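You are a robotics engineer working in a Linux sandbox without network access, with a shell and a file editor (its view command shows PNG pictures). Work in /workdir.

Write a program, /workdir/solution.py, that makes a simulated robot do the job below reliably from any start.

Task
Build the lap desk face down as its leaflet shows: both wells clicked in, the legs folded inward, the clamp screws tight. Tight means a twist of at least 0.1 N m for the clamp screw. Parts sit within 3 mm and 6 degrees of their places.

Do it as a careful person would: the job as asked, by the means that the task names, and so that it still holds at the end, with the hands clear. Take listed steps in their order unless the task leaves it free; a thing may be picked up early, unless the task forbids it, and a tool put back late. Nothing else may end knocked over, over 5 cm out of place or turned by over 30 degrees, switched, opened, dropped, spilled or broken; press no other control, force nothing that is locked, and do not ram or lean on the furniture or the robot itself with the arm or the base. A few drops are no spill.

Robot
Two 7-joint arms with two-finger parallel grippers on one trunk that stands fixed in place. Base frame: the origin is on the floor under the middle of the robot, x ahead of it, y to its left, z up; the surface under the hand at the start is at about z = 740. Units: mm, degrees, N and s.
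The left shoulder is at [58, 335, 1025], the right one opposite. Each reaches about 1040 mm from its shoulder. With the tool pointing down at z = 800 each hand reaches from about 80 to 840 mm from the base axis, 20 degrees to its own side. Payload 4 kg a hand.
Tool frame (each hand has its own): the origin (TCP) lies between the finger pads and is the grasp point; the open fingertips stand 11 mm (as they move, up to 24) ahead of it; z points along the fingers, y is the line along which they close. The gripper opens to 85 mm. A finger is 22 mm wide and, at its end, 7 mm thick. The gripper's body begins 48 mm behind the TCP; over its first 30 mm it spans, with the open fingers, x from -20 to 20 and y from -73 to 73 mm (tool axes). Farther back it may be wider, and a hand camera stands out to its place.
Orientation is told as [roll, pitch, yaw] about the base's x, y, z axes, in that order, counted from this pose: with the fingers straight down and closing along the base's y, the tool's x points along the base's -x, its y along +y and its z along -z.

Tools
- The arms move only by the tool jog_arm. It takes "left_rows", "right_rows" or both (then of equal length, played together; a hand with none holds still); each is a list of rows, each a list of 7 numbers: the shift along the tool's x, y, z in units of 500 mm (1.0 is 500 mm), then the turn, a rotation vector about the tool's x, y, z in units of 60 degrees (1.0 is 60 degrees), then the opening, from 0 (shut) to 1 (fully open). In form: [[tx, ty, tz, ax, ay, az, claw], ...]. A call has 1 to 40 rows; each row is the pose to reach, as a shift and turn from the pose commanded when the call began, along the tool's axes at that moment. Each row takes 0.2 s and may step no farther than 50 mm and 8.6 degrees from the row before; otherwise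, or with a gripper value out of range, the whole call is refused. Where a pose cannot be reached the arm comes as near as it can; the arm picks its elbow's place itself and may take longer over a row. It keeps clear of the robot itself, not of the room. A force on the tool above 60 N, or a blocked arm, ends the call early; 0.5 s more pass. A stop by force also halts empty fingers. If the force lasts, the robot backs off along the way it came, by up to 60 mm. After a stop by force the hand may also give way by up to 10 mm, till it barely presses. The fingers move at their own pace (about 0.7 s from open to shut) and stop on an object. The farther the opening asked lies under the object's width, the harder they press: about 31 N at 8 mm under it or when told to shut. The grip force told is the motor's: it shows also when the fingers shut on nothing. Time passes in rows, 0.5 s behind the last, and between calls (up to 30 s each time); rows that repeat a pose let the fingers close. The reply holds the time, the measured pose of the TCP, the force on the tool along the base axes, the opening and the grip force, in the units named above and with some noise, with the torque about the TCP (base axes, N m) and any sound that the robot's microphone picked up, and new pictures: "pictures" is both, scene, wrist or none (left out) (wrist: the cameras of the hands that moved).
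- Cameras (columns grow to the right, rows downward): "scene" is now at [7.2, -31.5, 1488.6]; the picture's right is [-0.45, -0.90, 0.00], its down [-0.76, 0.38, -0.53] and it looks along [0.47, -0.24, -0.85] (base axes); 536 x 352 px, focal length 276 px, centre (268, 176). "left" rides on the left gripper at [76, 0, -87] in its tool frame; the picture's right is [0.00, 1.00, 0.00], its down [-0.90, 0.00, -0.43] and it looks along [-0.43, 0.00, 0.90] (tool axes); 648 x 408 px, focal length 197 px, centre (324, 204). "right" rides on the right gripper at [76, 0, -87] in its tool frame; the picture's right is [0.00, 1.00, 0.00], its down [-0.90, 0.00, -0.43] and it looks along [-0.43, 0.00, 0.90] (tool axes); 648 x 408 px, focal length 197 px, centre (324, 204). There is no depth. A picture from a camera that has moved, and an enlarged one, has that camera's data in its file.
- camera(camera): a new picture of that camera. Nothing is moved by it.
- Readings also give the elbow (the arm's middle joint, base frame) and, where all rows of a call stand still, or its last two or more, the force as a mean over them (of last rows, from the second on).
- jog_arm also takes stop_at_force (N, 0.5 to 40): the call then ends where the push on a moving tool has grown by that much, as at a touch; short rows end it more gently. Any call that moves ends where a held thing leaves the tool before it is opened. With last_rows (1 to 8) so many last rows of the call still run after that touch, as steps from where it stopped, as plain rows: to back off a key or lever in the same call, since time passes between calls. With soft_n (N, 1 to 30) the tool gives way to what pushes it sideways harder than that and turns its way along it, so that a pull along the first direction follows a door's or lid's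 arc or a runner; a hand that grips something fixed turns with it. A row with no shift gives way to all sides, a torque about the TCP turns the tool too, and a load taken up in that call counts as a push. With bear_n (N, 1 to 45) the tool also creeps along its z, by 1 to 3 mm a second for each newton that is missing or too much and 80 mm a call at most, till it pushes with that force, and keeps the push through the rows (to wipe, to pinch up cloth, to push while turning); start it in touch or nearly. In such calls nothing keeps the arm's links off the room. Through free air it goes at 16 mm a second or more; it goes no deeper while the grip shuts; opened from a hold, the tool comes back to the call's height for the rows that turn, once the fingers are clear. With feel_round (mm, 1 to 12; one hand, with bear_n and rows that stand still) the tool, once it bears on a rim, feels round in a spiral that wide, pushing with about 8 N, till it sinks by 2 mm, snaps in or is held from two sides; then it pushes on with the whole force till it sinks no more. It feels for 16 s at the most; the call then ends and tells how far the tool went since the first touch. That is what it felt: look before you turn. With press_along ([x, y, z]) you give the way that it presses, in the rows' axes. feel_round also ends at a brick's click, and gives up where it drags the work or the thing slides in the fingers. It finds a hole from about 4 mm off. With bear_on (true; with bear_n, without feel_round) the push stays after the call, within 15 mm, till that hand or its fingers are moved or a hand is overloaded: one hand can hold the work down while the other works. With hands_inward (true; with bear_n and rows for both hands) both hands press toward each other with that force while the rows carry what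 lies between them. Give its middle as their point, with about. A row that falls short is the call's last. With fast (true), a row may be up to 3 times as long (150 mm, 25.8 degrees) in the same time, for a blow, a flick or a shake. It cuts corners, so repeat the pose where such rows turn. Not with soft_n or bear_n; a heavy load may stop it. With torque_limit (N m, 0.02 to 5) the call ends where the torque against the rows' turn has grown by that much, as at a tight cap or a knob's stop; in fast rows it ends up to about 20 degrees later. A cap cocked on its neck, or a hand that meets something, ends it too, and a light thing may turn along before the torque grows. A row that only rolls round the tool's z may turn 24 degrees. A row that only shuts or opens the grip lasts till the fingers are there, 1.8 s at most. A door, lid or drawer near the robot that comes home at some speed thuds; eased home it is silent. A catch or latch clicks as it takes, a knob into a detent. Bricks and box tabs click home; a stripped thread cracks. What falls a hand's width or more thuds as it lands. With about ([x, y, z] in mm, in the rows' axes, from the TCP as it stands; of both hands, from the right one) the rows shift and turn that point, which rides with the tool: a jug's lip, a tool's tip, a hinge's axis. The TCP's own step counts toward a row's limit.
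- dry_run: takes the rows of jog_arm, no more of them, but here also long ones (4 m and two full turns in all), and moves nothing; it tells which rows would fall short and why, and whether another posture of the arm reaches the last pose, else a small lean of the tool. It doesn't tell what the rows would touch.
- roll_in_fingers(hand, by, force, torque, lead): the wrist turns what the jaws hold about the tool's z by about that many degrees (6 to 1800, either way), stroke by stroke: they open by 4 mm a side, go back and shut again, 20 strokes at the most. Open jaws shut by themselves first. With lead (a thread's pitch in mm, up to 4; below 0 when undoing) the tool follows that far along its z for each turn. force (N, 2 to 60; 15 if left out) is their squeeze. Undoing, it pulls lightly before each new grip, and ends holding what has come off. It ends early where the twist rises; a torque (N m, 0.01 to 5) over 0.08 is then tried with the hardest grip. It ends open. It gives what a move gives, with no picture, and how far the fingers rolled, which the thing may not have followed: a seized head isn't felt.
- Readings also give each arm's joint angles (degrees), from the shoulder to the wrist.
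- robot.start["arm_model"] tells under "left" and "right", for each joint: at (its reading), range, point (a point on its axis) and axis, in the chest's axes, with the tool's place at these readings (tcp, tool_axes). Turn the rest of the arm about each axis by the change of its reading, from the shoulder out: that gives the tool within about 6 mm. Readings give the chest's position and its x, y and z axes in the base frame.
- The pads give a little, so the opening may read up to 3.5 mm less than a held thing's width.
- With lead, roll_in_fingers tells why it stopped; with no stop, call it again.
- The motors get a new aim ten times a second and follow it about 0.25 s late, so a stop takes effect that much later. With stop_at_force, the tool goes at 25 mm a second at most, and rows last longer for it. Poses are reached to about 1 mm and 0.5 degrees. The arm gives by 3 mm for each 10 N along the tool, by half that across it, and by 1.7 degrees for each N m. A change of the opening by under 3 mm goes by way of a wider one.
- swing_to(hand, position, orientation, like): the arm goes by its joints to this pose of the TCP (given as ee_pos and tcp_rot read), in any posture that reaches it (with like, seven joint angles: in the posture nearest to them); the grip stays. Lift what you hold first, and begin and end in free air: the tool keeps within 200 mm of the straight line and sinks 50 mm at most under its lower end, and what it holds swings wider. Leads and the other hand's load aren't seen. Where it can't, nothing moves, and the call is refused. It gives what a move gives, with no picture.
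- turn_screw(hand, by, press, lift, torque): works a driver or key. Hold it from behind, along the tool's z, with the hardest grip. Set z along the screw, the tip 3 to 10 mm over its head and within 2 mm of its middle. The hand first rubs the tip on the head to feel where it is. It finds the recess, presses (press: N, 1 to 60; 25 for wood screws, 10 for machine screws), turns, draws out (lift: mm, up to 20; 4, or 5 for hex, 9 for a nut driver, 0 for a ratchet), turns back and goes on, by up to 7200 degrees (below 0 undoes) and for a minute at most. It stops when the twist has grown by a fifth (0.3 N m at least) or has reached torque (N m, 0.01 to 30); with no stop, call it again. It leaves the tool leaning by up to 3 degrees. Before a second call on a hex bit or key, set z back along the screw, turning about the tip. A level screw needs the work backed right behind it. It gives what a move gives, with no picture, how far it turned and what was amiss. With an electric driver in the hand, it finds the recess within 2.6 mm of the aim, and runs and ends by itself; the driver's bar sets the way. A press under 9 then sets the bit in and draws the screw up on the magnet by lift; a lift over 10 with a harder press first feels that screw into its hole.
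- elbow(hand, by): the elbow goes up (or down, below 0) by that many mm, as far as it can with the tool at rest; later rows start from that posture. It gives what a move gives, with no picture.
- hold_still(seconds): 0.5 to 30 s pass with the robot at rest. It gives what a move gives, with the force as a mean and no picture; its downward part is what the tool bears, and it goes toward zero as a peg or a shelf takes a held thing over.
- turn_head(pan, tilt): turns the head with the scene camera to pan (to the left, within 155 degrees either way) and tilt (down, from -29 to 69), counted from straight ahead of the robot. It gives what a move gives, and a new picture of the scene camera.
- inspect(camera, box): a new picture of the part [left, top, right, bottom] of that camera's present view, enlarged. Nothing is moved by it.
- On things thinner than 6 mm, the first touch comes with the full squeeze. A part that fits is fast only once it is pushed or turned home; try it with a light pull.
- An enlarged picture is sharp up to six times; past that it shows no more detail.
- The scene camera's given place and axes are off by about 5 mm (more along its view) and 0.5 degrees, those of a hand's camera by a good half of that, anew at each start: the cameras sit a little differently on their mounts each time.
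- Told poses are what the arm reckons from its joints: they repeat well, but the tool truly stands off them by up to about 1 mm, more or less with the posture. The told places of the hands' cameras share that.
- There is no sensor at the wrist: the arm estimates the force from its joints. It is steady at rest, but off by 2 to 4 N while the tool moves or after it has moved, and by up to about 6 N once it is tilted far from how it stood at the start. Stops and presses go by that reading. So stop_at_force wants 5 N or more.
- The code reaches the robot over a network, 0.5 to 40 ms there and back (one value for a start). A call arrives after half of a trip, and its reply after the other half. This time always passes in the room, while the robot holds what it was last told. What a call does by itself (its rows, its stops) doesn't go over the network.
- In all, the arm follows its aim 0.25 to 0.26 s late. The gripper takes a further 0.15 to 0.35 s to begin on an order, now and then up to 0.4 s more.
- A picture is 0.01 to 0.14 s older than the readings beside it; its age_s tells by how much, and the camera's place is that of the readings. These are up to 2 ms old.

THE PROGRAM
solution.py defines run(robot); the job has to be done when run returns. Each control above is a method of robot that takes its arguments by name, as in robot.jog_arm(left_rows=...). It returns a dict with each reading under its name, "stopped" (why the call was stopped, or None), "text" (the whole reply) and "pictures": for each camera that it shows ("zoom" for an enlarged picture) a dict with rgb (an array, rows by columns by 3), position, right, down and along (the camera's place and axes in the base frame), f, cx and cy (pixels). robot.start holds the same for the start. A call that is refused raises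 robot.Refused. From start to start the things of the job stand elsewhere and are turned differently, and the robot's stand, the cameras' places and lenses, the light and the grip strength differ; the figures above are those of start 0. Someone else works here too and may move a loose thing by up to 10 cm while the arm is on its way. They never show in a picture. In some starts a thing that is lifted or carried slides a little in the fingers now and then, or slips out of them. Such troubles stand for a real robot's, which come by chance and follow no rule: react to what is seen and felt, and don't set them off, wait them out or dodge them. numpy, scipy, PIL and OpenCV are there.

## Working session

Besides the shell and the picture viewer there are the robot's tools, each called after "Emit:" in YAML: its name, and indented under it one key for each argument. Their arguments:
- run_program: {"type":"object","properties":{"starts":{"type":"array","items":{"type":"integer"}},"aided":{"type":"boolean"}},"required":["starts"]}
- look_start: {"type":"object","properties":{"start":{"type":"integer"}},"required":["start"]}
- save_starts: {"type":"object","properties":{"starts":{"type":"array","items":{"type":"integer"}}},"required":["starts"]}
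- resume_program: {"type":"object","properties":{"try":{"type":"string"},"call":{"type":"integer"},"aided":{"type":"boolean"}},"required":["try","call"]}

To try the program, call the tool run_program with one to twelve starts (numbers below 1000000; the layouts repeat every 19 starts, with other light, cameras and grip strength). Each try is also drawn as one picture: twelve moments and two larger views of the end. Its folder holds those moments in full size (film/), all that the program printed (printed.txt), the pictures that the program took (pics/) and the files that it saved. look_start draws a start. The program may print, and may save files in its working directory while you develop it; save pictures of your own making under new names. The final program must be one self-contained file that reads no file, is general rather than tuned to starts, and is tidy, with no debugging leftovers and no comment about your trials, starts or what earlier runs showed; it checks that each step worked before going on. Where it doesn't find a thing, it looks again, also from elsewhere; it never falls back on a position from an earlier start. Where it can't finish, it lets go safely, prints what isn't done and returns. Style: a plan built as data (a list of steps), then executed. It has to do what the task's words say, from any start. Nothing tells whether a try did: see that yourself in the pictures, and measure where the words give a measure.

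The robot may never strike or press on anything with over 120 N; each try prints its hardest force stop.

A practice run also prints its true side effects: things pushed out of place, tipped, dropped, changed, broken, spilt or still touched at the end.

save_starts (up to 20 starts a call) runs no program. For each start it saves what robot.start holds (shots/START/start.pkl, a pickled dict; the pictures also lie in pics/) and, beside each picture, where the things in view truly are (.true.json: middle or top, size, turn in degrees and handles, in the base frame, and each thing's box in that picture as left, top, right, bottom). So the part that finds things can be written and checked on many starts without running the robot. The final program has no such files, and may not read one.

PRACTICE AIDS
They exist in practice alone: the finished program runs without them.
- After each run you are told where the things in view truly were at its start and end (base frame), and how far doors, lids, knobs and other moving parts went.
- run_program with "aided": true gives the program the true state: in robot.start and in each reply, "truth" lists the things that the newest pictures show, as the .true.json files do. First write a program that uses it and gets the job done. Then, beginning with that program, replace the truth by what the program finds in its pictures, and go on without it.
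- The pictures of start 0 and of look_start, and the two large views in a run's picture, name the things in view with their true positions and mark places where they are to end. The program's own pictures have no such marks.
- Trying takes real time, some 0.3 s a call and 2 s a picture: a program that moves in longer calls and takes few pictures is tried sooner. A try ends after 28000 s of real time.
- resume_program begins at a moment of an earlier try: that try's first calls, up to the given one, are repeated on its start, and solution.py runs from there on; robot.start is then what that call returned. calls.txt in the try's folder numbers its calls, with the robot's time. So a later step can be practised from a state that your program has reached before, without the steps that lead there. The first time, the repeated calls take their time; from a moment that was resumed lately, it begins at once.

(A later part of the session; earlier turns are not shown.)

```bash
cd /workdir; cat > /tmp/a.py <<'E'
import json,pickle,glob
import numpy as np
for s in range(19):
    th={}
    for c in ['scene','right','left']:
        for t in json.load(open(f'shots/{s}/pics/000_{c}.true.json'))['things']:
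            th[(t['name'],tuple(t['centre']))]=t
    st=pickle.load(open(f'shots/{s}/start.pkl','rb'))
    print('==',s,st['left_ee_pos'],st['right_ee_pos'],st.get('chest position'),st.get('head pan, tilt'))
    for k,t in sorted(th.items()):
        print('  ',t['name'],t['centre'],t['size'],t['yaw'],t['tilt'],t['foot_top_z'],{a:b for a,b in t.items() if a not in('name','centre','size','yaw','tilt','foot_top_z','box')} or '')
st=pickle.load(open(f'shots/0/start.pkl','rb'))
for k,v in st.items():
    if k!='pictures': print(k,v)
E
python3 /tmp/a.py
```

```text
== 0 [530.8, 265.4, 1021.9] [488.9, -237.6, 1070.3] [0.1, -0.2, 1024.7] [-26.5, 58.1]
   bangle [520.0, 345.0, 747.0] [63.0, 61.0, 14.0] -150.0 0 [740.0, 754.0] 
   bangle [525.0, 250.0, 747.0] [63.0, 61.0, 14.0] 130.0 0 [740.0, 754.0] 
   bangle [620.0, 250.0, 747.0] [63.0, 61.0, 14.0] -173.0 0 [740.0, 754.0] 
   clamp screw [465.0, 117.0, 751.0] [11.0, 11.0, 21.0] 125.0 0 [740.0, 761.0] 
   clamp screw [503.0, 0.0, 751.0] [11.0, 11.0, 21.0] 69.0 0 [740.0, 761.0] 
   clamp screw [627.0, -212.0, 751.0] [11.0, 11.0, 21.0] 61.0 0 [740.0, 761.0] 
   clamp screw [663.0, -279.0, 751.0] [11.0, 11.0, 21.0] -66.0 0 [740.0, 761.0] 
   crayon well [536.0, -169.0, 752.0] [32.0, 92.0, 25.0] -85.0 0 [740.0, 765.0] 
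   desk board [336.0, -109.0, 755.0] [340.0, 220.0, 30.0] -94.0 0 [740.0, 770.0] 
   folding leg [335.0, -434.0, 745.0] [130.0, 174.0, 10.0] -115.0 0 [740.0, 750.0] 
   folding leg [612.0, -414.0, 745.0] [130.0, 174.0, 10.0] -103.0 0 [740.0, 750.0] 
   leg clamp [389.0, 153.0, 744.0] [40.0, 20.0, 9.0] 158.0 0 [740.0, 749.0] 
   leg clamp [507.0, 103.0, 744.0] [40.0, 20.0, 9.0] 104.0 0 [740.0, 749.0] 
   leg clamp [522.0, -94.0, 744.0] [40.0, 20.0, 9.0] -7.0 0 [740.0, 749.0] 
   leg clamp [611.0, 143.0, 744.0] [40.0, 20.0, 9.0] -54.0 0 [740.0, 749.0] 
   pen well [535.0, -247.0, 753.0] [56.0, 56.0, 27.0] 98.0 0 [740.0, 767.0] 
== 1 [515.5, 173.0, 1015.1] [502.9, -205.2, 1023.3] [0.1, -0.1, 1024.9] [-33.2, 64.4]
   assembly screwdriver [647.0, 50.0, 755.0] [204.0, 34.0, 31.0] -92.0 0 [740.0, 771.0] {'handles': [[649.0, 106.0, 755.0]]}
   bangle [525.0, 300.0, 747.0] [63.0, 61.0, 14.0] 130.0 0 [740.0, 754.0] 
   clamp screw [503.0, 204.0, 751.0] [11.0, 11.0, 21.0] 24.0 0 [740.0, 761.0] 
   clamp screw [569.0, 197.0, 751.0] [11.0, 11.0, 21.0] 87.0 0 [740.0, 761.0] 
   clamp screw [612.0, -99.0, 751.0] [11.0, 11.0, 21.0] -65.0 0 [740.0, 761.0] 
   clamp screw [638.0, -248.0, 751.0] [11.0, 11.0, 21.0] -19.0 0 [740.0, 761.0] 
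   crayon well [621.0, -178.0, 752.0] [32.0, 92.0, 25.0] -4.0 0 [740.0, 765.0] 
   desk board [332.0, -60.0, 755.0] [340.0, 220.0, 30.0] -92.0 0 [740.0, 770.0] 
   folding leg [312.0, -347.0, 745.0] [130.0, 174.0, 10.0] -81.0 0 [740.0, 750.0] 
   folding leg [568.0, -359.0, 745.0] [130.0, 174.0, 10.0] -79.0 0 [740.0, 750.0] 
   leg clamp [366.0, 140.0, 744.0] [40.0, 20.0, 9.0] 1.0 0 [740.0, 749.0] 
   leg clamp [477.0, 76.0, 744.0] [40.0, 20.0, 9.0] -98.0 0 [740.0, 749.0] 
   leg clamp [498.0, -9.0, 744.0] [40.0, 20.0, 9.0] 27.0 0 [740.0, 749.0] 
   leg clamp [521.0, -77.0, 744.0] [40.0, 20.0, 9.0] -170.0 0 [740.0, 749.0] 
   pen well [527.0, -168.0, 753.0] [56.0, 56.0, 27.0] -102.0 0 [740.0, 767.0] 
   screw holder [570.0, 50.0, 746.0] [120.0, 32.0, 13.0] -90.0 0 [740.0, 753.0] 
== 2 [507.5, 194.2, 1051.5] [517.8, -270.8, 987.8] [-0.0, 0.0, 1024.8] [-13.5, 62.2]
   bangle [575.0, 300.0, 747.0] [63.0, 61.0, 14.0] 130.0 0 [740.0, 754.0] 
   bangle [670.0, 300.0, 747.0] [63.0, 61.0, 14.0] -173.0 0 [740.0, 754.0] 
   clamp screw [487.0, 139.0, 751.0] [11.0, 11.0, 21.0] -144.0 0 [740.0, 761.0] 
   clamp screw [540.0, -133.0, 751.0] [11.0, 11.0, 21.0] 105.0 0 [740.0, 761.0] 
   clamp screw [574.0, 155.0, 751.0] [11.0, 11.0, 21.0] -174.0 0 [740.0, 761.0] 
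   clamp screw [586.0, -134.0, 751.0] [11.0, 11.0, 21.0] -74.0 0 [740.0, 761.0] 
   crayon well [712.0, -138.0, 752.0] [32.0, 92.0, 25.0] 79.0 0 [740.0, 765.0] 
   desk board [395.0, -67.0, 755.0] [340.0, 220.0, 30.0] -86.0 0 [740.0, 770.0] 
   folding leg [371.0, -367.0, 745.0] [130.0, 174.0, 10.0] -17.0 0 [740.0, 750.0] 
   folding leg [646.0, -328.0, 745.0] [130.0, 174.0, 10.0] -102.0 0 [740.0, 750.0] 
   leg clamp [452.0, 193.0, 744.0] [40.0, 20.0, 9.0] -83.0 0 [740.0, 749.0] 
   leg clamp [509.0, 207.0, 744.0] [40.0, 20.0, 9.0] 163.0 0 [740.0, 749.0] 
   leg clamp [556.0, -63.0, 744.0] [40.0, 20.0, 9.0] -3.0 0 [740.0, 749.0] 
   leg clamp [633.0, -148.0, 744.0] [40.0, 20.0, 9.0] -98.0 0 [740.0, 749.0] 
   pen well [571.0, -200.0, 753.0] [56.0, 56.0, 27.0] -89.0 0 [740.0, 767.0] 
   screw holder [620.0, 50.0, 746.0] [120.0, 32.0, 13.0] -90.0 0 [740.0, 753.0] 
== 3 [525.7, 267.5, 1027.4] [474.2, -264.2, 1023.7] [-0.1, -0.1, 1024.7] [-13.1, 63.7]
   bangle [570.0, 395.0, 747.0] [63.0, 61.0, 14.0] -150.0 0 [740.0, 754.0] 
   bangle [575.0, 300.0, 747.0] [63.0, 61.0, 14.0] 130.0 0 [740.0, 754.0] 
   bangle [670.0, 300.0, 747.0] [63.0, 61.0, 14.0] -173.0 0 [740.0, 754.0] 
   clamp screw [535.0, 128.0, 751.0] [11.0, 11.0, 21.0] 50.0 0 [740.0, 761.0] 
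   clamp screw [553.0, 202.0, 751.0] [11.0, 11.0, 21.0] 69.0 0 [740.0, 761.0] 
   clamp screw [617.0, -161.0, 751.0] [11.0, 11.0, 21.0] -71.0 0 [740.0, 761.0] 
   clamp screw [659.0, -59.0, 751.0] [11.0, 11.0, 21.0] -45.0 0 [740.0, 761.0] 
   crayon well [603.0, -111.0, 752.0] [32.0, 92.0, 25.0] -101.0 0 [740.0, 765.0] 
   desk board [388.0, -45.0, 755.0] [340.0, 220.0, 30.0] -95.0 0 [740.0, 770.0] 
   folding leg [378.0, -321.0, 745.0] [130.0, 174.0, 10.0] -88.0 0 [740.0, 750.0] 
   folding leg [600.0, -388.0, 745.0] [130.0, 174.0, 10.0] -136.0 0 [740.0, 750.0] 
   leg clamp [479.0, 226.0, 744.0] [40.0, 20.0, 9.0] 164.0 0 [740.0, 749.0] 
   leg clamp [552.0, 67.0, 744.0] [40.0, 20.0, 9.0] -37.0 0 [740.0, 749.0] 
   leg clamp [691.0, -240.0, 744.0] [40.0, 20.0, 9.0] 106.0 0 [740.0, 749.0] 
   leg clamp [704.0, -116.0, 744.0] [40.0, 20.0, 9.0] -155.0 0 [740.0, 749.0] 
   pen well [564.0, -205.0, 753.0] [56.0, 56.0, 27.0] 84.0 0 [740.0, 767.0] 
== 4 [506.3, 198.6, 1044.3] [487.8, -241.5, 1054.8] [-0.0, -0.0, 1024.8] [-18.5, 57.9]
   bangle [620.0, 395.0, 747.0] [63.0, 61.0, 14.0] -150.0 0 [740.0, 754.0] 
   bangle [625.0, 300.0, 747.0] [63.0, 61.0, 14.0] 130.0 0 [740.0, 754.0] 
   clamp screw [544.0, 152.0, 751.0] [11.0, 11.0, 21.0] 139.0 0 [740.0, 761.0] 
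   clamp screw [569.0, 212.0, 751.0] [11.0, 11.0, 21.0] 39.0 0 [740.0, 761.0] 
   clamp screw [643.0, 145.0, 751.0] [11.0, 11.0, 21.0] 99.0 0 [740.0, 761.0] 
   clamp screw [679.0, -66.0, 751.0] [11.0, 11.0, 21.0] 154.0 0 [740.0, 761.0] 
   crayon well [633.0, -128.0, 752.0] [32.0, 92.0, 25.0] 57.0 0 [740.0, 765.0] 
   desk board [444.0, -87.0, 755.0] [340.0, 220.0, 30.0] -94.0 0 [740.0, 770.0] 
   folding leg [444.0, -391.0, 745.0] [130.0, 174.0, 10.0] -12.0 0 [740.0, 750.0] 
   folding leg [685.0, -284.0, 745.0] [130.0, 174.0, 10.0] -7.0 0 [740.0, 750.0] 
   leg clamp [460.0, 171.0, 744.0] [40.0, 20.0, 9.0] 47.0 0 [740.0, 749.0] 
   leg clamp [606.0, 38.0, 744.0] [40.0, 20.0, 9.0] 160.0 0 [740.0, 749.0] 
   leg clamp [615.0, -21.0, 744.0] [40.0, 20.0, 9.0] 6.0 0 [740.0, 749.0] 
   leg clamp [679.0, 208.0, 744.0] [40.0, 20.0, 9.0] 174.0 0 [740.0, 749.0] 
   pen well [730.0, -138.0, 753.0] [56.0, 56.0, 27.0] -8.0 0 [740.0, 767.0] 
   screw holder [670.0, 50.0, 746.0] [120.0, 32.0, 13.0] -90.0 0 [740.0, 753.0] 
== 5 [476.0, 262.4, 1018.1] [523.1, -146.2, 996.7] [0.1, -0.1, 1024.9] [-31.8, 59.6]
   bangle [520.0, 395.0, 747.0] [63.0, 61.0, 14.0] -150.0 0 [740.0, 754.0] 
   bangle [525.0, 300.0, 747.0] [63.0, 61.0, 14.0] 130.0 0 [740.0, 754.0] 
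   bangle [620.0, 300.0, 747.0] [63.0, 61.0, 14.0] -173.0 0 [740.0, 754.0] 
   clamp screw [494.0, -145.0, 751.0] [11.0, 11.0, 21.0] -49.0 0 [740.0, 761.0] 
   clamp screw [520.0, 143.0, 751.0] [11.0, 11.0, 21.0] 162.0 0 [740.0, 761.0] 
   clamp screw [593.0, -58.0, 751.0] [11.0, 11.0, 21.0] -30.0 0 [740.0, 761.0] 
   clamp screw [614.0, -143.0, 751.0] [11.0, 11.0, 21.0] -45.0 0 [740.0, 761.0] 
   crayon well [665.0, -196.0, 752.0] [32.0, 92.0, 25.0] 12.0 0 [740.0, 765.0] 
   desk board [356.0, -44.0, 755.0] [340.0, 220.0, 30.0] -90.0 0 [740.0, 770.0] 
   folding leg [323.0, -337.0, 745.0] [130.0, 174.0, 10.0] -105.0 0 [740.0, 750.0] 
   folding leg [605.0, -357.0, 745.0] [130.0, 174.0, 10.0] -80.0 0 [740.0, 750.0] 
   leg clamp [410.0, 186.0, 744.0] [40.0, 20.0, 9.0] -119.0 0 [740.0, 749.0] 
   leg clamp [498.0, 52.0, 744.0] [40.0, 20.0, 9.0] -106.0 0 [740.0, 749.0] 
   leg clamp [517.0, -13.0, 744.0] [40.0, 20.0, 9.0] -178.0 0 [740.0, 749.0] 
   leg clamp [679.0, 167.0, 744.0] [40.0, 20.0, 9.0] 172.0 0 [740.0, 749.0] 
   pen well [548.0, -192.0, 753.0] [56.0, 56.0, 27.0] 96.0 0 [740.0, 767.0] 
== 6 [528.0, 126.7, 1007.4] [536.1, -447.8, 1013.0] [-0.0, 0.0, 1024.9] [-30.9, 63.1]
   bangle [575.0, 250.0, 747.0] [63.0, 61.0, 14.0] 130.0 0 [740.0, 754.0] 
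   bangle [670.0, 250.0, 747.0] [63.0, 61.0, 14.0] -173.0 0 [740.0, 754.0] 
   clamp screw [377.0, -296.0, 751.0] [11.0, 11.0, 21.0] 0.0 0 [740.0, 761.0] 
   clamp screw [463.0, 107.0, 751.0] [11.0, 11.0, 21.0] 155.0 0 [740.0, 761.0] 
   clamp screw [636.0, -102.0, 751.0] [11.0, 11.0, 21.0] -124.0 0 [740.0, 761.0] 
   clamp screw [644.0, -146.0, 751.0] [11.0, 11.0, 21.0] -88.0 0 [740.0, 761.0] 
   crayon well [477.0, -447.0, 752.0] [32.0, 92.0, 25.0] 165.0 0 [740.0, 765.0] 
   desk board [385.0, -98.0, 755.0] [340.0, 220.0, 30.0] -94.0 0 [740.0, 770.0] 
   folding leg [357.0, -420.0, 745.0] [130.0, 174.0, 10.0] 2.0 0 [740.0, 750.0] 
   folding leg [644.0, -388.0, 745.0] [130.0, 174.0, 10.0] 100.0 0 [740.0, 750.0] 
   leg clamp [549.0, -115.0, 744.0] [40.0, 20.0, 9.0] -109.0 0 [740.0, 749.0] 
   leg clamp [560.0, 40.0, 744.0] [40.0, 20.0, 9.0] 29.0 0 [740.0, 749.0] 
   leg clamp [638.0, 126.0, 744.0] [40.0, 20.0, 9.0] -36.0 0 [740.0, 749.0] 
   leg clamp [759.0, 62.0, 744.0] [40.0, 20.0, 9.0] -5.0 0 [740.0, 749.0] 
   pen well [570.0, -207.0, 753.0] [56.0, 56.0, 27.0] 100.0 0 [740.0, 767.0] 
   screw holder [620.0, 0.0, 746.0] [120.0, 32.0, 13.0] -90.0 0 [740.0, 753.0] 
== 7 [503.1, 204.6, 1033.3] [567.5, -320.9, 991.5] [-0.1, 0.1, 1024.9] [-16.0, 60.8]
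   bangle [525.0, 300.0, 747.0] [63.0, 61.0, 14.0] 130.0 0 [740.0, 754.0] 
   bangle [620.0, 300.0, 747.0] [63.0, 61.0, 14.0] -173.0 0 [740.0, 754.0] 
   clamp screw [467.0, 235.0, 751.0] [11.0, 11.0, 21.0] -81.0 0 [740.0, 761.0] 
   clamp screw [493.0, 32.0, 751.0] [11.0, 11.0, 21.0] -52.0 0 [740.0, 761.0] 
   clamp screw [530.0, 187.0, 751.0] [11.0, 11.0, 21.0] -162.0 0 [740.0, 761.0] 
   clamp screw [647.0, -136.0, 751.0] [11.0, 11.0, 21.0] -36.0 0 [740.0, 761.0] 
   crayon well [541.0, -124.0, 752.0] [32.0, 92.0, 25.0] -89.0 0 [740.0, 765.0] 
   desk board [344.0, -26.0, 755.0] [340.0, 220.0, 30.0] -91.0 0 [740.0, 770.0] 
   folding leg [334.0, -359.0, 745.0] [130.0, 174.0, 10.0] -162.0 0 [740.0, 750.0] 
   folding leg [549.0, -385.0, 745.0] [130.0, 174.0, 10.0] -45.0 0 [740.0, 750.0] 
   lap desk leaflet [803.0, -183.0, 873.0] [420.0, 193.0, 265.0] -83.0 0 [740.0, 1005.0] 
   leg clamp [512.0, -13.0, 744.0] [40.0, 20.0, 9.0] 132.0 0 [740.0, 749.0] 
   leg clamp [517.0, 91.0, 744.0] [40.0, 20.0, 9.0] 9.0 0 [740.0, 749.0] 
   leg clamp [587.0, -211.0, 744.0] [40.0, 20.0, 9.0] -19.0 0 [740.0, 749.0] 
   leg clamp [644.0, 176.0, 744.0] [40.0, 20.0, 9.0] 2.0 0 [740.0, 749.0] 
   pen well [510.0, -230.0, 753.0] [56.0, 56.0, 27.0] -81.0 0 [740.0, 767.0] 
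== 8 [512.2, 182.1, 977.6] [479.0, -256.8, 1017.0] [-0.1, 0.0, 1024.8] [-22.9, 57.0]
   bangle [525.0, 300.0, 747.0] [63.0, 61.0, 14.0] 130.0 0 [740.0, 754.0] 
   bangle [620.0, 300.0, 747.0] [63.0, 61.0, 14.0] -173.0 0 [740.0, 754.0] 
   clamp screw [399.0, 226.0, 751.0] [11.0, 11.0, 21.0] -33.0 0 [740.0, 761.0] 
   clamp screw [464.0, 213.0, 751.0] [11.0, 11.0, 21.0] -84.0 0 [740.0, 761.0] 
   clamp screw [580.0, -184.0, 751.0] [11.0, 11.0, 21.0] 111.0 0 [740.0, 761.0] 
   clamp screw [644.0, 156.0, 751.0] [11.0, 11.0, 21.0] -63.0 0 [740.0, 761.0] 
   crayon well [561.0, -120.0, 752.0] [32.0, 92.0, 25.0] -79.0 0 [740.0, 765.0] 
   desk board [350.0, -74.0, 755.0] [340.0, 220.0, 30.0] -93.0 0 [740.0, 770.0] 
   folding leg [335.0, -352.0, 745.0] [130.0, 174.0, 10.0] -102.0 0 [740.0, 750.0] 
   folding leg [547.0, -404.0, 745.0] [130.0, 174.0, 10.0] -85.0 0 [740.0, 750.0] 
   leg clamp [507.0, 77.0, 744.0] [40.0, 20.0, 9.0] 123.0 0 [740.0, 749.0] 
   leg clamp [560.0, 167.0, 744.0] [40.0, 20.0, 9.0] 56.0 0 [740.0, 749.0] 
   leg clamp [567.0, -48.0, 744.0] [40.0, 20.0, 9.0] 28.0 0 [740.0, 749.0] 
   leg clamp [648.0, -141.0, 744.0] [40.0, 20.0, 9.0] -104.0 0 [740.0, 749.0] 
   pen well [563.0, -250.0, 753.0] [56.0, 56.0, 27.0] -39.0 0 [740.0, 767.0] 
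   screw holder [570.0, 50.0, 746.0] [120.0, 32.0, 13.0] -90.0 0 [740.0, 753.0] 
== 9 [509.1, 190.5, 1017.1] [479.6, -255.4, 1026.1] [-0.3, 0.0, 1024.8] [-13.8, 57.3]
   bangle [570.0, 345.0, 747.0] [63.0, 61.0, 14.0] -150.0 0 [740.0, 754.0] 
   bangle [575.0, 250.0, 747.0] [63.0, 61.0, 14.0] 130.0 0 [740.0, 754.0] 
   bangle [670.0, 250.0, 747.0] [63.0, 61.0, 14.0] -173.0 0 [740.0, 754.0] 
   clamp screw [528.0, 33.0, 751.0] [11.0, 11.0, 21.0] 25.0 0 [740.0, 761.0] 
   clamp screw [529.0, -75.0, 751.0] [11.0, 11.0, 21.0] -89.0 0 [740.0, 761.0] 
   clamp screw [572.0, -56.0, 751.0] [11.0, 11.0, 21.0] 17.0 0 [740.0, 761.0] 
   clamp screw [574.0, 180.0, 751.0] [11.0, 11.0, 21.0] 86.0 0 [740.0, 761.0] 
   crayon well [588.0, -128.0, 752.0] [32.0, 92.0, 25.0] 25.0 0 [740.0, 765.0] 
   desk board [387.0, -99.0, 755.0] [340.0, 220.0, 30.0] -91.0 0 [740.0, 770.0] 
   folding leg [360.0, -364.0, 745.0] [130.0, 174.0, 10.0] -86.0 0 [740.0, 750.0] 
   folding leg [567.0, -431.0, 745.0] [130.0, 174.0, 10.0] -83.0 0 [740.0, 750.0] 
   leg clamp [508.0, 134.0, 744.0] [40.0, 20.0, 9.0] -56.0 0 [740.0, 749.0] 
   leg clamp [632.0, -209.0, 744.0] [40.0, 20.0, 9.0] 9.0 0 [740.0, 749.0] 
   leg clamp [698.0, 134.0, 744.0] [40.0, 20.0, 9.0] -161.0 0 [740.0, 749.0] 
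   leg clamp [770.0, -148.0, 744.0] [40.0, 20.0, 9.0] 163.0 0 [740.0, 749.0] 
   pen well [605.0, -287.0, 753.0] [56.0, 56.0, 27.0] 127.0 0 [740.0, 767.0] 
== 10 [519.4, 159.8, 1003.8] [535.8, -332.6, 979.2] [0.1, 0.2, 1024.7] [-16.2, 60.7]
   bangle [525.0, 300.0, 747.0] [63.0, 61.0, 14.0] 130.0 0 [740.0, 754.0] 
   bangle [620.0, 300.0, 747.0] [63.0, 61.0, 14.0] -173.0 0 [740.0, 754.0] 
   clamp screw [355.0, 176.0, 751.0] [11.0, 11.0, 21.0] -64.0 0 [740.0, 761.0] 
   clamp screw [449.0, 194.0, 751.0] [11.0, 11.0, 21.0] -36.0 0 [740.0, 761.0] 
   clamp screw [483.0, 120.0, 751.0] [11.0, 11.0, 21.0] -122.0 0 [740.0, 761.0] 
   clamp screw [523.0, 110.0, 751.0] [11.0, 11.0, 21.0] 162.0 0 [740.0, 761.0] 
   crayon well [620.0, -163.0, 752.0] [32.0, 92.0, 25.0] -103.0 0 [740.0, 765.0] 
   desk board [341.0, -81.0, 755.0] [340.0, 220.0, 30.0] -87.0 0 [740.0, 770.0] 
   folding leg [334.0, -364.0, 745.0] [130.0, 174.0, 10.0] 105.0 0 [740.0, 750.0] 
   folding leg [567.0, -397.0, 745.0] [130.0, 174.0, 10.0] 92.0 0 [740.0, 750.0] 
   leg clamp [495.0, 57.0, 744.0] [40.0, 20.0, 9.0] -57.0 0 [740.0, 749.0] 
   leg clamp [514.0, -10.0, 744.0] [40.0, 20.0, 9.0] 172.0 0 [740.0, 749.0] 
   leg clamp [524.0, -132.0, 744.0] [40.0, 20.0, 9.0] 96.0 0 [740.0, 749.0] 
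   leg clamp [566.0, 204.0, 744.0] [40.0, 20.0, 9.0] 137.0 0 [740.0, 749.0] 
   pen well [533.0, -255.0, 753.0] [56.0, 56.0, 27.0] 24.0 0 [740.0, 767.0] 
   screw holder [570.0, 50.0, 746.0] [120.0, 32.0, 13.0] -90.0 0 [740.0, 753.0] 
== 11 [444.7, 115.7, 1078.5] [422.9, -180.4, 1080.4] [-0.1, 0.1, 1025.0] [-19.0, 57.3]
   assembly screwdriver [719.0, 13.0, 755.0] [204.0, 34.0, 31.0] -88.0 0 [740.0, 771.0] {'handles': [[717.0, 69.0, 755.0]]}
   bangle [570.0, 345.0, 747.0] [63.0, 61.0, 14.0] -150.0 0 [740.0, 754.0] 
   bangle [575.0, 250.0, 747.0] [63.0, 61.0, 14.0] 130.0 0 [740.0, 754.0] 
   bangle [670.0, 250.0, 747.0] [63.0, 61.0, 14.0] -173.0 0 [740.0, 754.0] 
   clamp screw [513.0, 149.0, 751.0] [11.0, 11.0, 21.0] -172.0 0 [740.0, 761.0] 
   clamp screw [579.0, 133.0, 751.0] [11.0, 11.0, 21.0] -155.0 0 [740.0, 761.0] 
   crayon well [619.0, -165.0, 752.0] [32.0, 92.0, 25.0] -96.0 0 [740.0, 765.0] 
   desk board [407.0, -133.0, 755.0] [340.0, 220.0, 30.0] -87.0 0 [740.0, 770.0] 
   folding leg [369.0, -411.0, 745.0] [130.0, 174.0, 10.0] -95.0 0 [740.0, 750.0] 
   folding leg [590.0, -421.0, 745.0] [130.0, 174.0, 10.0] -63.0 0 [740.0, 750.0] 
   leg clamp [450.0, 102.0, 744.0] [40.0, 20.0, 9.0] -166.0 0 [740.0, 749.0] 
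   leg clamp [597.0, -111.0, 744.0] [40.0, 20.0, 9.0] 173.0 0 [740.0, 749.0] 
   leg clamp [657.0, -103.0, 744.0] [40.0, 20.0, 9.0] -159.0 0 [740.0, 749.0] 
   leg clamp [667.0, -262.0, 744.0] [40.0, 20.0, 9.0] 107.0 0 [740.0, 749.0] 
   pen well [586.0, -262.0, 753.0] [56.0, 56.0, 27.0] -138.0 0 [740.0, 767.0] 
   screw holder [620.0, 0.0, 746.0] [120.0, 32.0, 13.0] -90.0 0 [740.0, 753.0] 
== 12 [433.5, 154.5, 1069.9] [507.5, -195.4, 1017.1] [0.0, 0.1, 1024.9] [-11.7, 61.2]
   bangle [525.0, 300.0, 747.0] [63.0, 61.0, 14.0] 130.0 0 [740.0, 754.0] 
   clamp screw [455.0, 203.0, 751.0] [11.0, 11.0, 21.0] 41.0 0 [740.0, 761.0] 
   clamp screw [489.0, 139.0, 751.0] [11.0, 11.0, 21.0] 64.0 0 [740.0, 761.0] 
   clamp screw [498.0, 77.0, 751.0] [11.0, 11.0, 21.0] -88.0 0 [740.0, 761.0] 
   clamp screw [598.0, -53.0, 751.0] [11.0, 11.0, 21.0] -99.0 0 [740.0, 761.0] 
   crayon well [604.0, -127.0, 752.0] [32.0, 92.0, 25.0] -84.0 0 [740.0, 765.0] 
   desk board [345.0, -69.0, 755.0] [340.0, 220.0, 30.0] -87.0 0 [740.0, 770.0] 
   folding leg [321.0, -355.0, 745.0] [130.0, 174.0, 10.0] -84.0 0 [740.0, 750.0] 
   folding leg [542.0, -359.0, 745.0] [130.0, 174.0, 10.0] -104.0 0 [740.0, 750.0] 
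   lap desk leaflet [789.0, -183.0, 873.0] [420.0, 193.0, 265.0] -94.0 0 [740.0, 1005.0] 
   leg clamp [411.0, 146.0, 744.0] [40.0, 20.0, 9.0] -162.0 0 [740.0, 749.0] 
   leg clamp [512.0, -39.0, 744.0] [40.0, 20.0, 9.0] -35.0 0 [740.0, 749.0] 
   leg clamp [520.0, -107.0, 744.0] [40.0, 20.0, 9.0] -46.0 0 [740.0, 749.0] 
   leg clamp [649.0, -190.0, 744.0] [40.0, 20.0, 9.0] 87.0 0 [740.0, 749.0] 
   pen well [520.0, -205.0, 753.0] [56.0, 56.0, 27.0] 111.0 0 [740.0, 767.0] 
   screw holder [570.0, 50.0, 746.0] [120.0, 32.0, 13.0] -90.0 0 [740.0, 753.0] 
== 13 [518.9, 161.8, 999.7] [511.5, -307.6, 1032.1] [-0.1, 0.1, 1024.9] [-6.3, 60.6]
   bangle [525.0, 300.0, 747.0] [63.0, 61.0, 14.0] 130.0 0 [740.0, 754.0] 
   bangle [620.0, 300.0, 747.0] [63.0, 61.0, 14.0] -173.0 0 [740.0, 754.0] 
   clamp screw [385.0, 191.0, 751.0] [11.0, 11.0, 21.0] -164.0 0 [740.0, 761.0] 
   clamp screw [502.0, 31.0, 751.0] [11.0, 11.0, 21.0] 142.0 0 [740.0, 761.0] 
   clamp screw [548.0, -67.0, 751.0] [11.0, 11.0, 21.0] -81.0 0 [740.0, 761.0] 
   clamp screw [626.0, -285.0, 751.0] [11.0, 11.0, 21.0] 88.0 0 [740.0, 761.0] 
   crayon well [627.0, -170.0, 752.0] [32.0, 92.0, 25.0] -44.0 0 [740.0, 765.0] 
   desk board [339.0, -55.0, 755.0] [340.0, 220.0, 30.0] -90.0 0 [740.0, 770.0] 
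   folding leg [318.0, -370.0, 745.0] [130.0, 174.0, 10.0] -101.0 0 [740.0, 750.0] 
   folding leg [517.0, -372.0, 745.0] [130.0, 174.0, 10.0] 173.0 0 [740.0, 750.0] 
   leg clamp [396.0, 234.0, 744.0] [40.0, 20.0, 9.0] 36.0 0 [740.0, 749.0] 
   leg clamp [456.0, 205.0, 744.0] [40.0, 20.0, 9.0] 58.0 0 [740.0, 749.0] 
   leg clamp [503.0, -22.0, 744.0] [40.0, 20.0, 9.0] 15.0 0 [740.0, 749.0] 
   leg clamp [531.0, -156.0, 744.0] [40.0, 20.0, 9.0] -167.0 0 [740.0, 749.0] 
   pen well [532.0, -226.0, 753.0] [56.0, 56.0, 27.0] 90.0 0 [740.0, 767.0] 
   screw holder [570.0, 50.0, 746.0] [120.0, 32.0, 13.0] -90.0 0 [740.0, 753.0] 
== 14 [517.5, 165.4, 1010.2] [426.9, -172.1, 1081.6] [-0.1, 0.1, 1024.8] [-27.5, 54.0]
   bangle [625.0, 300.0, 747.0] [63.0, 61.0, 14.0] 130.0 0 [740.0, 754.0] 
   bangle [720.0, 300.0, 747.0] [63.0, 61.0, 14.0] -173.0 0 [740.0, 754.0] 
   clamp screw [591.0, 127.0, 751.0] [11.0, 11.0, 21.0] 39.0 0 [740.0, 761.0] 
   clamp screw [618.0, -168.0, 751.0] [11.0, 11.0, 21.0] -17.0 0 [740.0, 761.0] 
   clamp screw [652.0, -172.0, 751.0] [11.0, 11.0, 21.0] 167.0 0 [740.0, 761.0] 
   clamp screw [683.0, 140.0, 751.0] [11.0, 11.0, 21.0] -57.0 0 [740.0, 761.0] 
   crayon well [740.0, -179.0, 752.0] [32.0, 92.0, 25.0] 155.0 0 [740.0, 765.0] 
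   desk board [445.0, 45.0, 755.0] [340.0, 220.0, 30.0] -86.0 0 [740.0, 770.0] 
   folding leg [400.0, -349.0, 745.0] [130.0, 174.0, 10.0] -91.0 0 [740.0, 750.0] 
   folding leg [607.0, -345.0, 745.0] [130.0, 174.0, 10.0] -100.0 0 [740.0, 750.0] 
   leg clamp [446.0, -196.0, 744.0] [40.0, 20.0, 9.0] -99.0 0 [740.0, 749.0] 
   leg clamp [507.0, -187.0, 744.0] [40.0, 20.0, 9.0] 158.0 0 [740.0, 749.0] 
   leg clamp [587.0, -226.0, 744.0] [40.0, 20.0, 9.0] -111.0 0 [740.0, 749.0] 
   leg clamp [602.0, 164.0, 744.0] [40.0, 20.0, 9.0] 178.0 0 [740.0, 749.0] 
   pen well [643.0, -92.0, 753.0] [56.0, 56.0, 27.0] -112.0 0 [740.0, 767.0] 
   screw holder [670.0, 50.0, 746.0] [120.0, 32.0, 13.0] -90.0 0 [740.0, 753.0] 
== 15 [451.0, 90.2, 1086.0] [453.1, -299.7, 1033.3] [-0.1, 0.0, 1024.9] [-19.8, 58.6]
   assembly screwdriver [728.0, -26.0, 755.0] [204.0, 34.0, 31.0] -89.0 0 [740.0, 771.0] {'handles': [[726.0, 30.0, 755.0]]}
   bangle [625.0, 250.0, 747.0] [63.0, 61.0, 14.0] 130.0 0 [740.0, 754.0] 
   clamp screw [506.0, 173.0, 751.0] [11.0, 11.0, 21.0] 154.0 0 [740.0, 761.0] 
   clamp screw [588.0, -105.0, 751.0] [11.0, 11.0, 21.0] 91.0 0 [740.0, 761.0] 
   crayon well [663.0, -168.0, 752.0] [32.0, 92.0, 25.0] -93.0 0 [740.0, 765.0] 
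   desk board [452.0, -131.0, 755.0] [340.0, 220.0, 30.0] -90.0 0 [740.0, 770.0] 
   folding leg [476.0, -392.0, 745.0] [130.0, 174.0, 10.0] -89.0 0 [740.0, 750.0] 
   folding leg [702.0, -397.0, 745.0] [130.0, 174.0, 10.0] -105.0 0 [740.0, 750.0] 
   leg clamp [460.0, 106.0, 744.0] [40.0, 20.0, 9.0] 100.0 0 [740.0, 749.0] 
   leg clamp [662.0, 130.0, 744.0] [40.0, 20.0, 9.0] -44.0 0 [740.0, 749.0] 
   leg clamp [664.0, -110.0, 744.0] [40.0, 20.0, 9.0] -4.0 0 [740.0, 749.0] 
   leg clamp [807.0, 66.0, 744.0] [40.0, 20.0, 9.0] 95.0 0 [740.0, 749.0] 
   pen well [640.0, -251.0, 753.0] [56.0, 56.0, 27.0] -153.0 0 [740.0, 767.0] 
   screw holder [670.0, 0.0, 746.0] [120.0, 32.0, 13.0] -90.0 0 [740.0, 753.0] 
== 16 [503.2, 205.0, 1024.8] [545.2, -310.0, 982.9] [-0.0, 0.1, 1024.9] [-22.9, 63.3]
   bangle [575.0, 300.0, 747.0] [63.0, 61.0, 14.0] 130.0 0 [740.0, 754.0] 
   bangle [670.0, 300.0, 747.0] [63.0, 61.0, 14.0] -173.0 0 [740.0, 754.0] 
   clamp screw [556.0, -191.0, 751.0] [11.0, 11.0, 21.0] 123.0 0 [740.0, 761.0] 
   clamp screw [574.0, 16.0, 751.0] [11.0, 11.0, 21.0] 74.0 0 [740.0, 761.0] 
   clamp screw [638.0, 163.0, 751.0] [11.0, 11.0, 21.0] -146.0 0 [740.0, 761.0] 
   clamp screw [715.0, -128.0, 751.0] [11.0, 11.0, 21.0] 133.0 0 [740.0, 761.0] 
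   crayon well [378.0, -209.0, 752.0] [32.0, 92.0, 25.0] 91.0 0 [740.0, 765.0] 
   desk board [403.0, 4.0, 755.0] [340.0, 220.0, 30.0] 92.0 0 [740.0, 770.0] 
   folding leg [369.0, -372.0, 745.0] [130.0, 174.0, 10.0] 20.0 0 [740.0, 750.0] 
   folding leg [592.0, -368.0, 745.0] [130.0, 174.0, 10.0] 12.0 0 [740.0, 750.0] 
   leg clamp [492.0, -223.0, 744.0] [40.0, 20.0, 9.0] -61.0 0 [740.0, 749.0] 
   leg clamp [565.0, 67.0, 744.0] [40.0, 20.0, 9.0] -178.0 0 [740.0, 749.0] 
   leg clamp [580.0, -70.0, 744.0] [40.0, 20.0, 9.0] 59.0 0 [740.0, 749.0] 
   leg clamp [655.0, 200.0, 744.0] [40.0, 20.0, 9.0] -175.0 0 [740.0, 749.0] 
   pen well [637.0, -192.0, 753.0] [56.0, 56.0, 27.0] 170.0 0 [740.0, 767.0] 
   screw holder [620.0, 50.0, 746.0] [120.0, 32.0, 13.0] -90.0 0 [740.0, 753.0] 
== 17 [451.1, 91.0, 1081.0] [507.7, -368.8, 1027.9] [0.2, 0.0, 1024.8] [-22.1, 62.8]
   assembly screwdriver [659.0, 34.0, 755.0] [204.0, 34.0, 31.0] -92.0 0 [740.0, 771.0] {'handles': [[661.0, 91.0, 755.0]]}
   bangle [525.0, 300.0, 747.0] [63.0, 61.0, 14.0] 130.0 0 [740.0, 754.0] 
   clamp screw [492.0, -144.0, 751.0] [11.0, 11.0, 21.0] 8.0 0 [740.0, 761.0] 
   clamp screw [511.0, -117.0, 751.0] [11.0, 11.0, 21.0] 177.0 0 [740.0, 761.0] 
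   clamp screw [515.0, -85.0, 751.0] [11.0, 11.0, 21.0] -45.0 0 [740.0, 761.0] 
   clamp screw [633.0, 177.0, 751.0] [11.0, 11.0, 21.0] -124.0 0 [740.0, 761.0] 
   crayon well [437.0, -200.0, 752.0] [32.0, 92.0, 25.0] 85.0 0 [740.0, 765.0] 
   desk board [344.0, 25.0, 755.0] [340.0, 220.0, 30.0] 85.0 0 [740.0, 770.0] 
   folding leg [308.0, -345.0, 745.0] [130.0, 174.0, 10.0] -84.0 0 [740.0, 750.0] 
   folding leg [582.0, -330.0, 745.0] [130.0, 174.0, 10.0] -110.0 0 [740.0, 750.0] 
   leg clamp [513.0, 37.0, 744.0] [40.0, 20.0, 9.0] 9.0 0 [740.0, 749.0] 
   leg clamp [514.0, 102.0, 744.0] [40.0, 20.0, 9.0] 26.0 0 [740.0, 749.0] 
   leg clamp [625.0, -202.0, 744.0] [40.0, 20.0, 9.0] -172.0 0 [740.0, 749.0] 
   leg clamp [683.0, -109.0, 744.0] [40.0, 20.0, 9.0] -108.0 0 [740.0, 749.0] 
   pen well [340.0, -209.0, 753.0] [56.0, 56.0, 27.0] -179.0 0 [740.0, 767.0] 
   screw holder [570.0, 50.0, 746.0] [120.0, 32.0, 13.0] -90.0 0 [740.0, 753.0] 
== 18 [448.6, 100.6, 1064.1] [489.7, -314.2, 1042.9] [0.1, 0.2, 1024.9] [-16.2, 57.8]
   bangle [570.0, 345.0, 747.0] [63.0, 61.0, 14.0] -150.0 0 [740.0, 754.0] 
   bangle [575.0, 250.0, 747.0] [63.0, 61.0, 14.0] 130.0 0 [740.0, 754.0] 
   bangle [670.0, 250.0, 747.0] [63.0, 61.0, 14.0] -173.0 0 [740.0, 754.0] 
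   clamp screw [539.0, -31.0, 751.0] [11.0, 11.0, 21.0] 125.0 0 [740.0, 761.0] 
   clamp screw [581.0, -20.0, 751.0] [11.0, 11.0, 21.0] -13.0 0 [740.0, 761.0] 
   clamp screw [592.0, -85.0, 751.0] [11.0, 11.0, 21.0] -68.0 0 [740.0, 761.0] 
   crayon well [593.0, -160.0, 752.0] [32.0, 92.0, 25.0] -85.0 0 [740.0, 765.0] 
   desk board [394.0, -80.0, 755.0] [340.0, 220.0, 30.0] -91.0 0 [740.0, 770.0] 
   folding leg [354.0, -419.0, 745.0] [130.0, 174.0, 10.0] -177.0 0 [740.0, 750.0] 
   folding leg [566.0, -420.0, 745.0] [130.0, 174.0, 10.0] 117.0 0 [740.0, 750.0] 
   leg clamp [547.0, -84.0, 744.0] [40.0, 20.0, 9.0] 124.0 0 [740.0, 749.0] 
   leg clamp [552.0, 133.0, 744.0] [40.0, 20.0, 9.0] 55.0 0 [740.0, 749.0] 
   leg clamp [559.0, -250.0, 744.0] [40.0, 20.0, 9.0] 129.0 0 [740.0, 749.0] 
   leg clamp [724.0, 117.0, 744.0] [40.0, 20.0, 9.0] 68.0 0 [740.0, 749.0] 
   pen well [656.0, -261.0, 753.0] [56.0, 56.0, 27.0] 173.0 0 [740.0, 767.0] 
   screw holder [620.0, 0.0, 746.0] [120.0, 32.0, 13.0] -90.0 0 [740.0, 753.0] 
stopped None
text t: 0.0
left_ee_pos: [530.8, 265.4, 1021.9]
left_tcp_rot: [0.0, 0.0, 0.0]
left_wrist_force: [0.0, 0.0, 0.0]
left_torque: [0.0, 0.0, 0.0]
left_finger_gap: 85.2
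left_finger_force: 0.0
left_joint angles: [-19.7, 30.8, -46.1, 79.3, 22.2, 79.1, 153.5]
left_elbow: [257.1, 407.9, 1388.1]
right_ee_pos: [488.9, -237.6, 1070.3]
right_tcp_rot: [0.1, -0.1, 0.0]
right_wrist_force: [0.0, 0.0, 0.0]
right_torque: [0.0, 0.0, 0.0]
right_finger_gap: 85.2
right_finger_force: 0.0
right_joint angles: [-27.6, 31.5, -68.3, 79.3, 29.0, 88.1, 141.6]
right_elbow: [246.0, -438.0, 1387.0]
chest position: [0.1, -0.2, 1024.7]
chest axes: [[1.0, 0.0004, 0.0], [-0.0004, 1.0, 0.0], [0.0, 0.0, 1.0]]
head pan, tilt: [-26.5, 58.1]
t 0.0
left_ee_pos [530.8, 265.4, 1021.9]
left_tcp_rot [0.0, 0.0, 0.0]
left_wrist_force [0.0, 0.0, 0.0]
left_torque [0.0, 0.0, 0.0]
left_finger_gap 85.2
left_finger_force 0.0
left_joint angles [-19.7, 30.8, -46.1, 79.3, 22.2, 79.1, 153.5]
left_elbow [257.1, 407.9, 1388.1]
right_ee_pos [488.9, -237.6, 1070.3]
right_tcp_rot [0.1, -0.1, 0.0]
right_wrist_force [0.0, 0.0, 0.0]
right_torque [0.0, 0.0, 0.0]
right_finger_gap 85.2
right_finger_force 0.0
right_joint angles [-27.6, 31.5, -68.3, 79.3, 29.0, 88.1, 141.6]
right_elbow [246.0, -438.0, 1387.0]
chest position [0.1, -0.2, 1024.7]
chest axes [[1.0, 0.0004, 0.0], [-0.0004, 1.0, 0.0], [0.0, 0.0, 1.0]]
head pan, tilt [-26.5, 58.1]
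arm_model {'left': {'at': [-19.74, 30.82, -46.13, 79.3, 22.16, 79.05, 153.53], 'range': [[-175.0, 175.0], [-126.0, 126.0], [-175.0, 175.0], [2.0, 145.0], [-175.0, 175.0], [-117.0, 117.0], [-175.0, 175.0]], 'point': [[60.0, 330.0, -128.4], [58.2, 335.1, 0.0], [157.5, 377.5, 180.7], [256.7, 408.4, 363.7], [437.8, 311.8, 326.5], [530.8, 265.3, 306.5], [530.9, 265.3, 139.0]], 'axis': [[0.0, 0.0, -1.0], [-0.3377, 0.9412, 0.0], [0.4823, 0.173, 0.8588], [0.3487, 0.8614, -0.3694], [0.8792, -0.4371, -0.1895], [0.4454, 0.8953, 0.0011], [0.0008, 0.0008, -1.0]], 'slides': [False, False, False, False, False, False, False], 'tcp': [531.0, 265.4, -3.0], 'tool_axes': [[-1.0, -0.0003, -0.0008], [-0.0003, 1.0, 0.0008], [0.0008, 0.0008, -1.0]]}, 'right': {'at': [-27.65, 31.46, -68.31, 79.34, 29.02, 88.09, 141.64], 'range': [[-175.0, 175.0], [-126.0, 126.0], [-175.0, 175.0], [2.0, 145.0], [-175.0, 175.0], [-117.0, 117.0], [-175.0, 175.0]], 'point': [[60.0, -330.0, -128.4], [57.5, -334.8, 0.0], [151.8, -391.4, 179.5], [245.7, -437.9, 362.0], [405.6, -304.1, 358.5], [488.6, -238.3, 355.1], [488.6, -238.0, 187.7]], 'axis': [[0.0, 0.0, 1.0], [0.464, 0.8858, 0.0], [-0.4623, 0.2422, -0.853], [-0.5307, 0.6951, 0.485], [-0.7837, -0.6204, 0.0317], [-0.6207, 0.7841, 0.0002], [-0.0011, -0.0011, 1.0]], 'slides': [False, False, False, False, False, False, False], 'tcp': [488.8, -237.8, 45.6], 'tool_axes': [[-1.0, -0.0001, -0.0011], [-0.0001, 1.0, 0.0011], [0.0011, 0.0011, -1.0]]}}
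```

```bash
cd /workdir; mkdir -p v; python3 -c "
from PIL import Image
for g in range(0,19,6):
    W=Image.new('RGB',(536*3,352*2))
    for i,s in enumerate(range(g,min(g+6,19))):
        W.paste(Image.open(f'shots/{s}/pics/000_scene.png'),(i%3*536,i//3*352))
    W.save(f'v/sc{g}.png')
"
```

```text
(no output)
```

View /workdir/v/sc0.png

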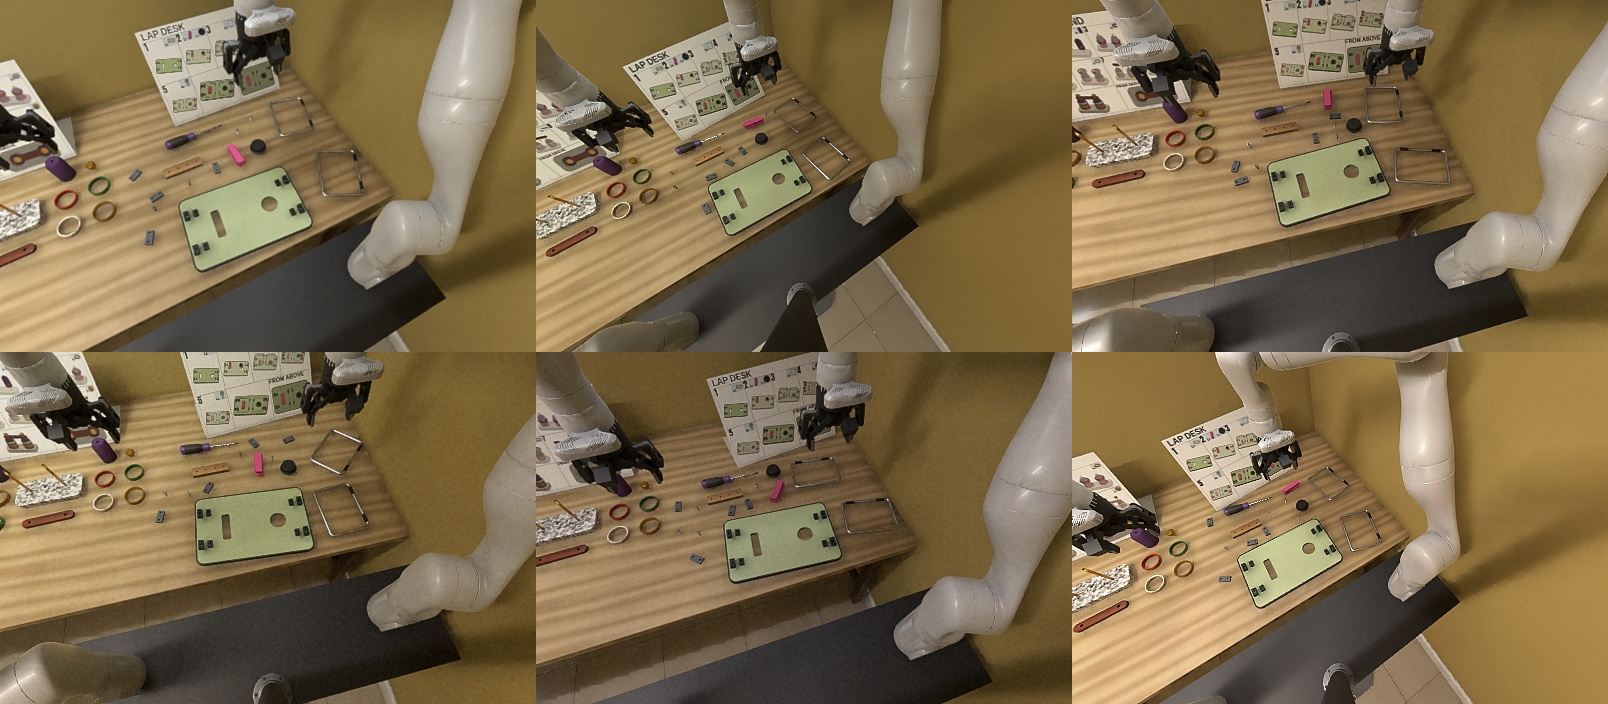

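```bash
cd /workdir; cat > solution.py <<'E'
import numpy as np
from PIL import Image
def run(robot):
    s=robot.start
    r=robot.swing_to(hand='right',position=[350,-480,1100],orientation=[0,0,0])
    print(r['text'])
    r=robot.swing_to(hand='left',position=[350,450,1100],orientation=[0,0,0])
    r=robot.turn_head(pan=-12,tilt=48)
    print(r['text'])
    p=r['pictures']['scene']
    def px(P):
        d=np.array(P)-np.array(p['position'])
        z=d@np.array(p['along'])
        return p['cx']+p['f']*(d@np.array(p['right']))/z,p['cy']+p['f']*(d@np.array(p['down']))/z
    def z(P,w,name):
        u,v=px(P)
        r=robot.inspect(camera='scene',box=[int(u-w/2),int(v-w/3),int(u+w/2),int(v+w/3)])
        q=r['pictures']['zoom']
        print(name,q['rgb'].shape,{k:v for k,v in q.items() if k!='rgb'},r['t'])
        Image.fromarray(q['rgb']).save(name+'.png')
    z([790,-233,873],200,'leaf')
    z([820,-130,930],90,'leaf1')
    z([820,-330,930],90,'leaf2')
    z([740,-130,810],90,'leaf3')
    z([740,-330,810],90,'leaf4')
    z([336,-109,750],150,'board')
    z([336,-0,750],90,'board1')
    z([560,0,750],90,'parts1')
    z([560,-200,750],90,'parts2')
    z([600,-414,750],90,'leg')
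E
```

```text
(no output)
```

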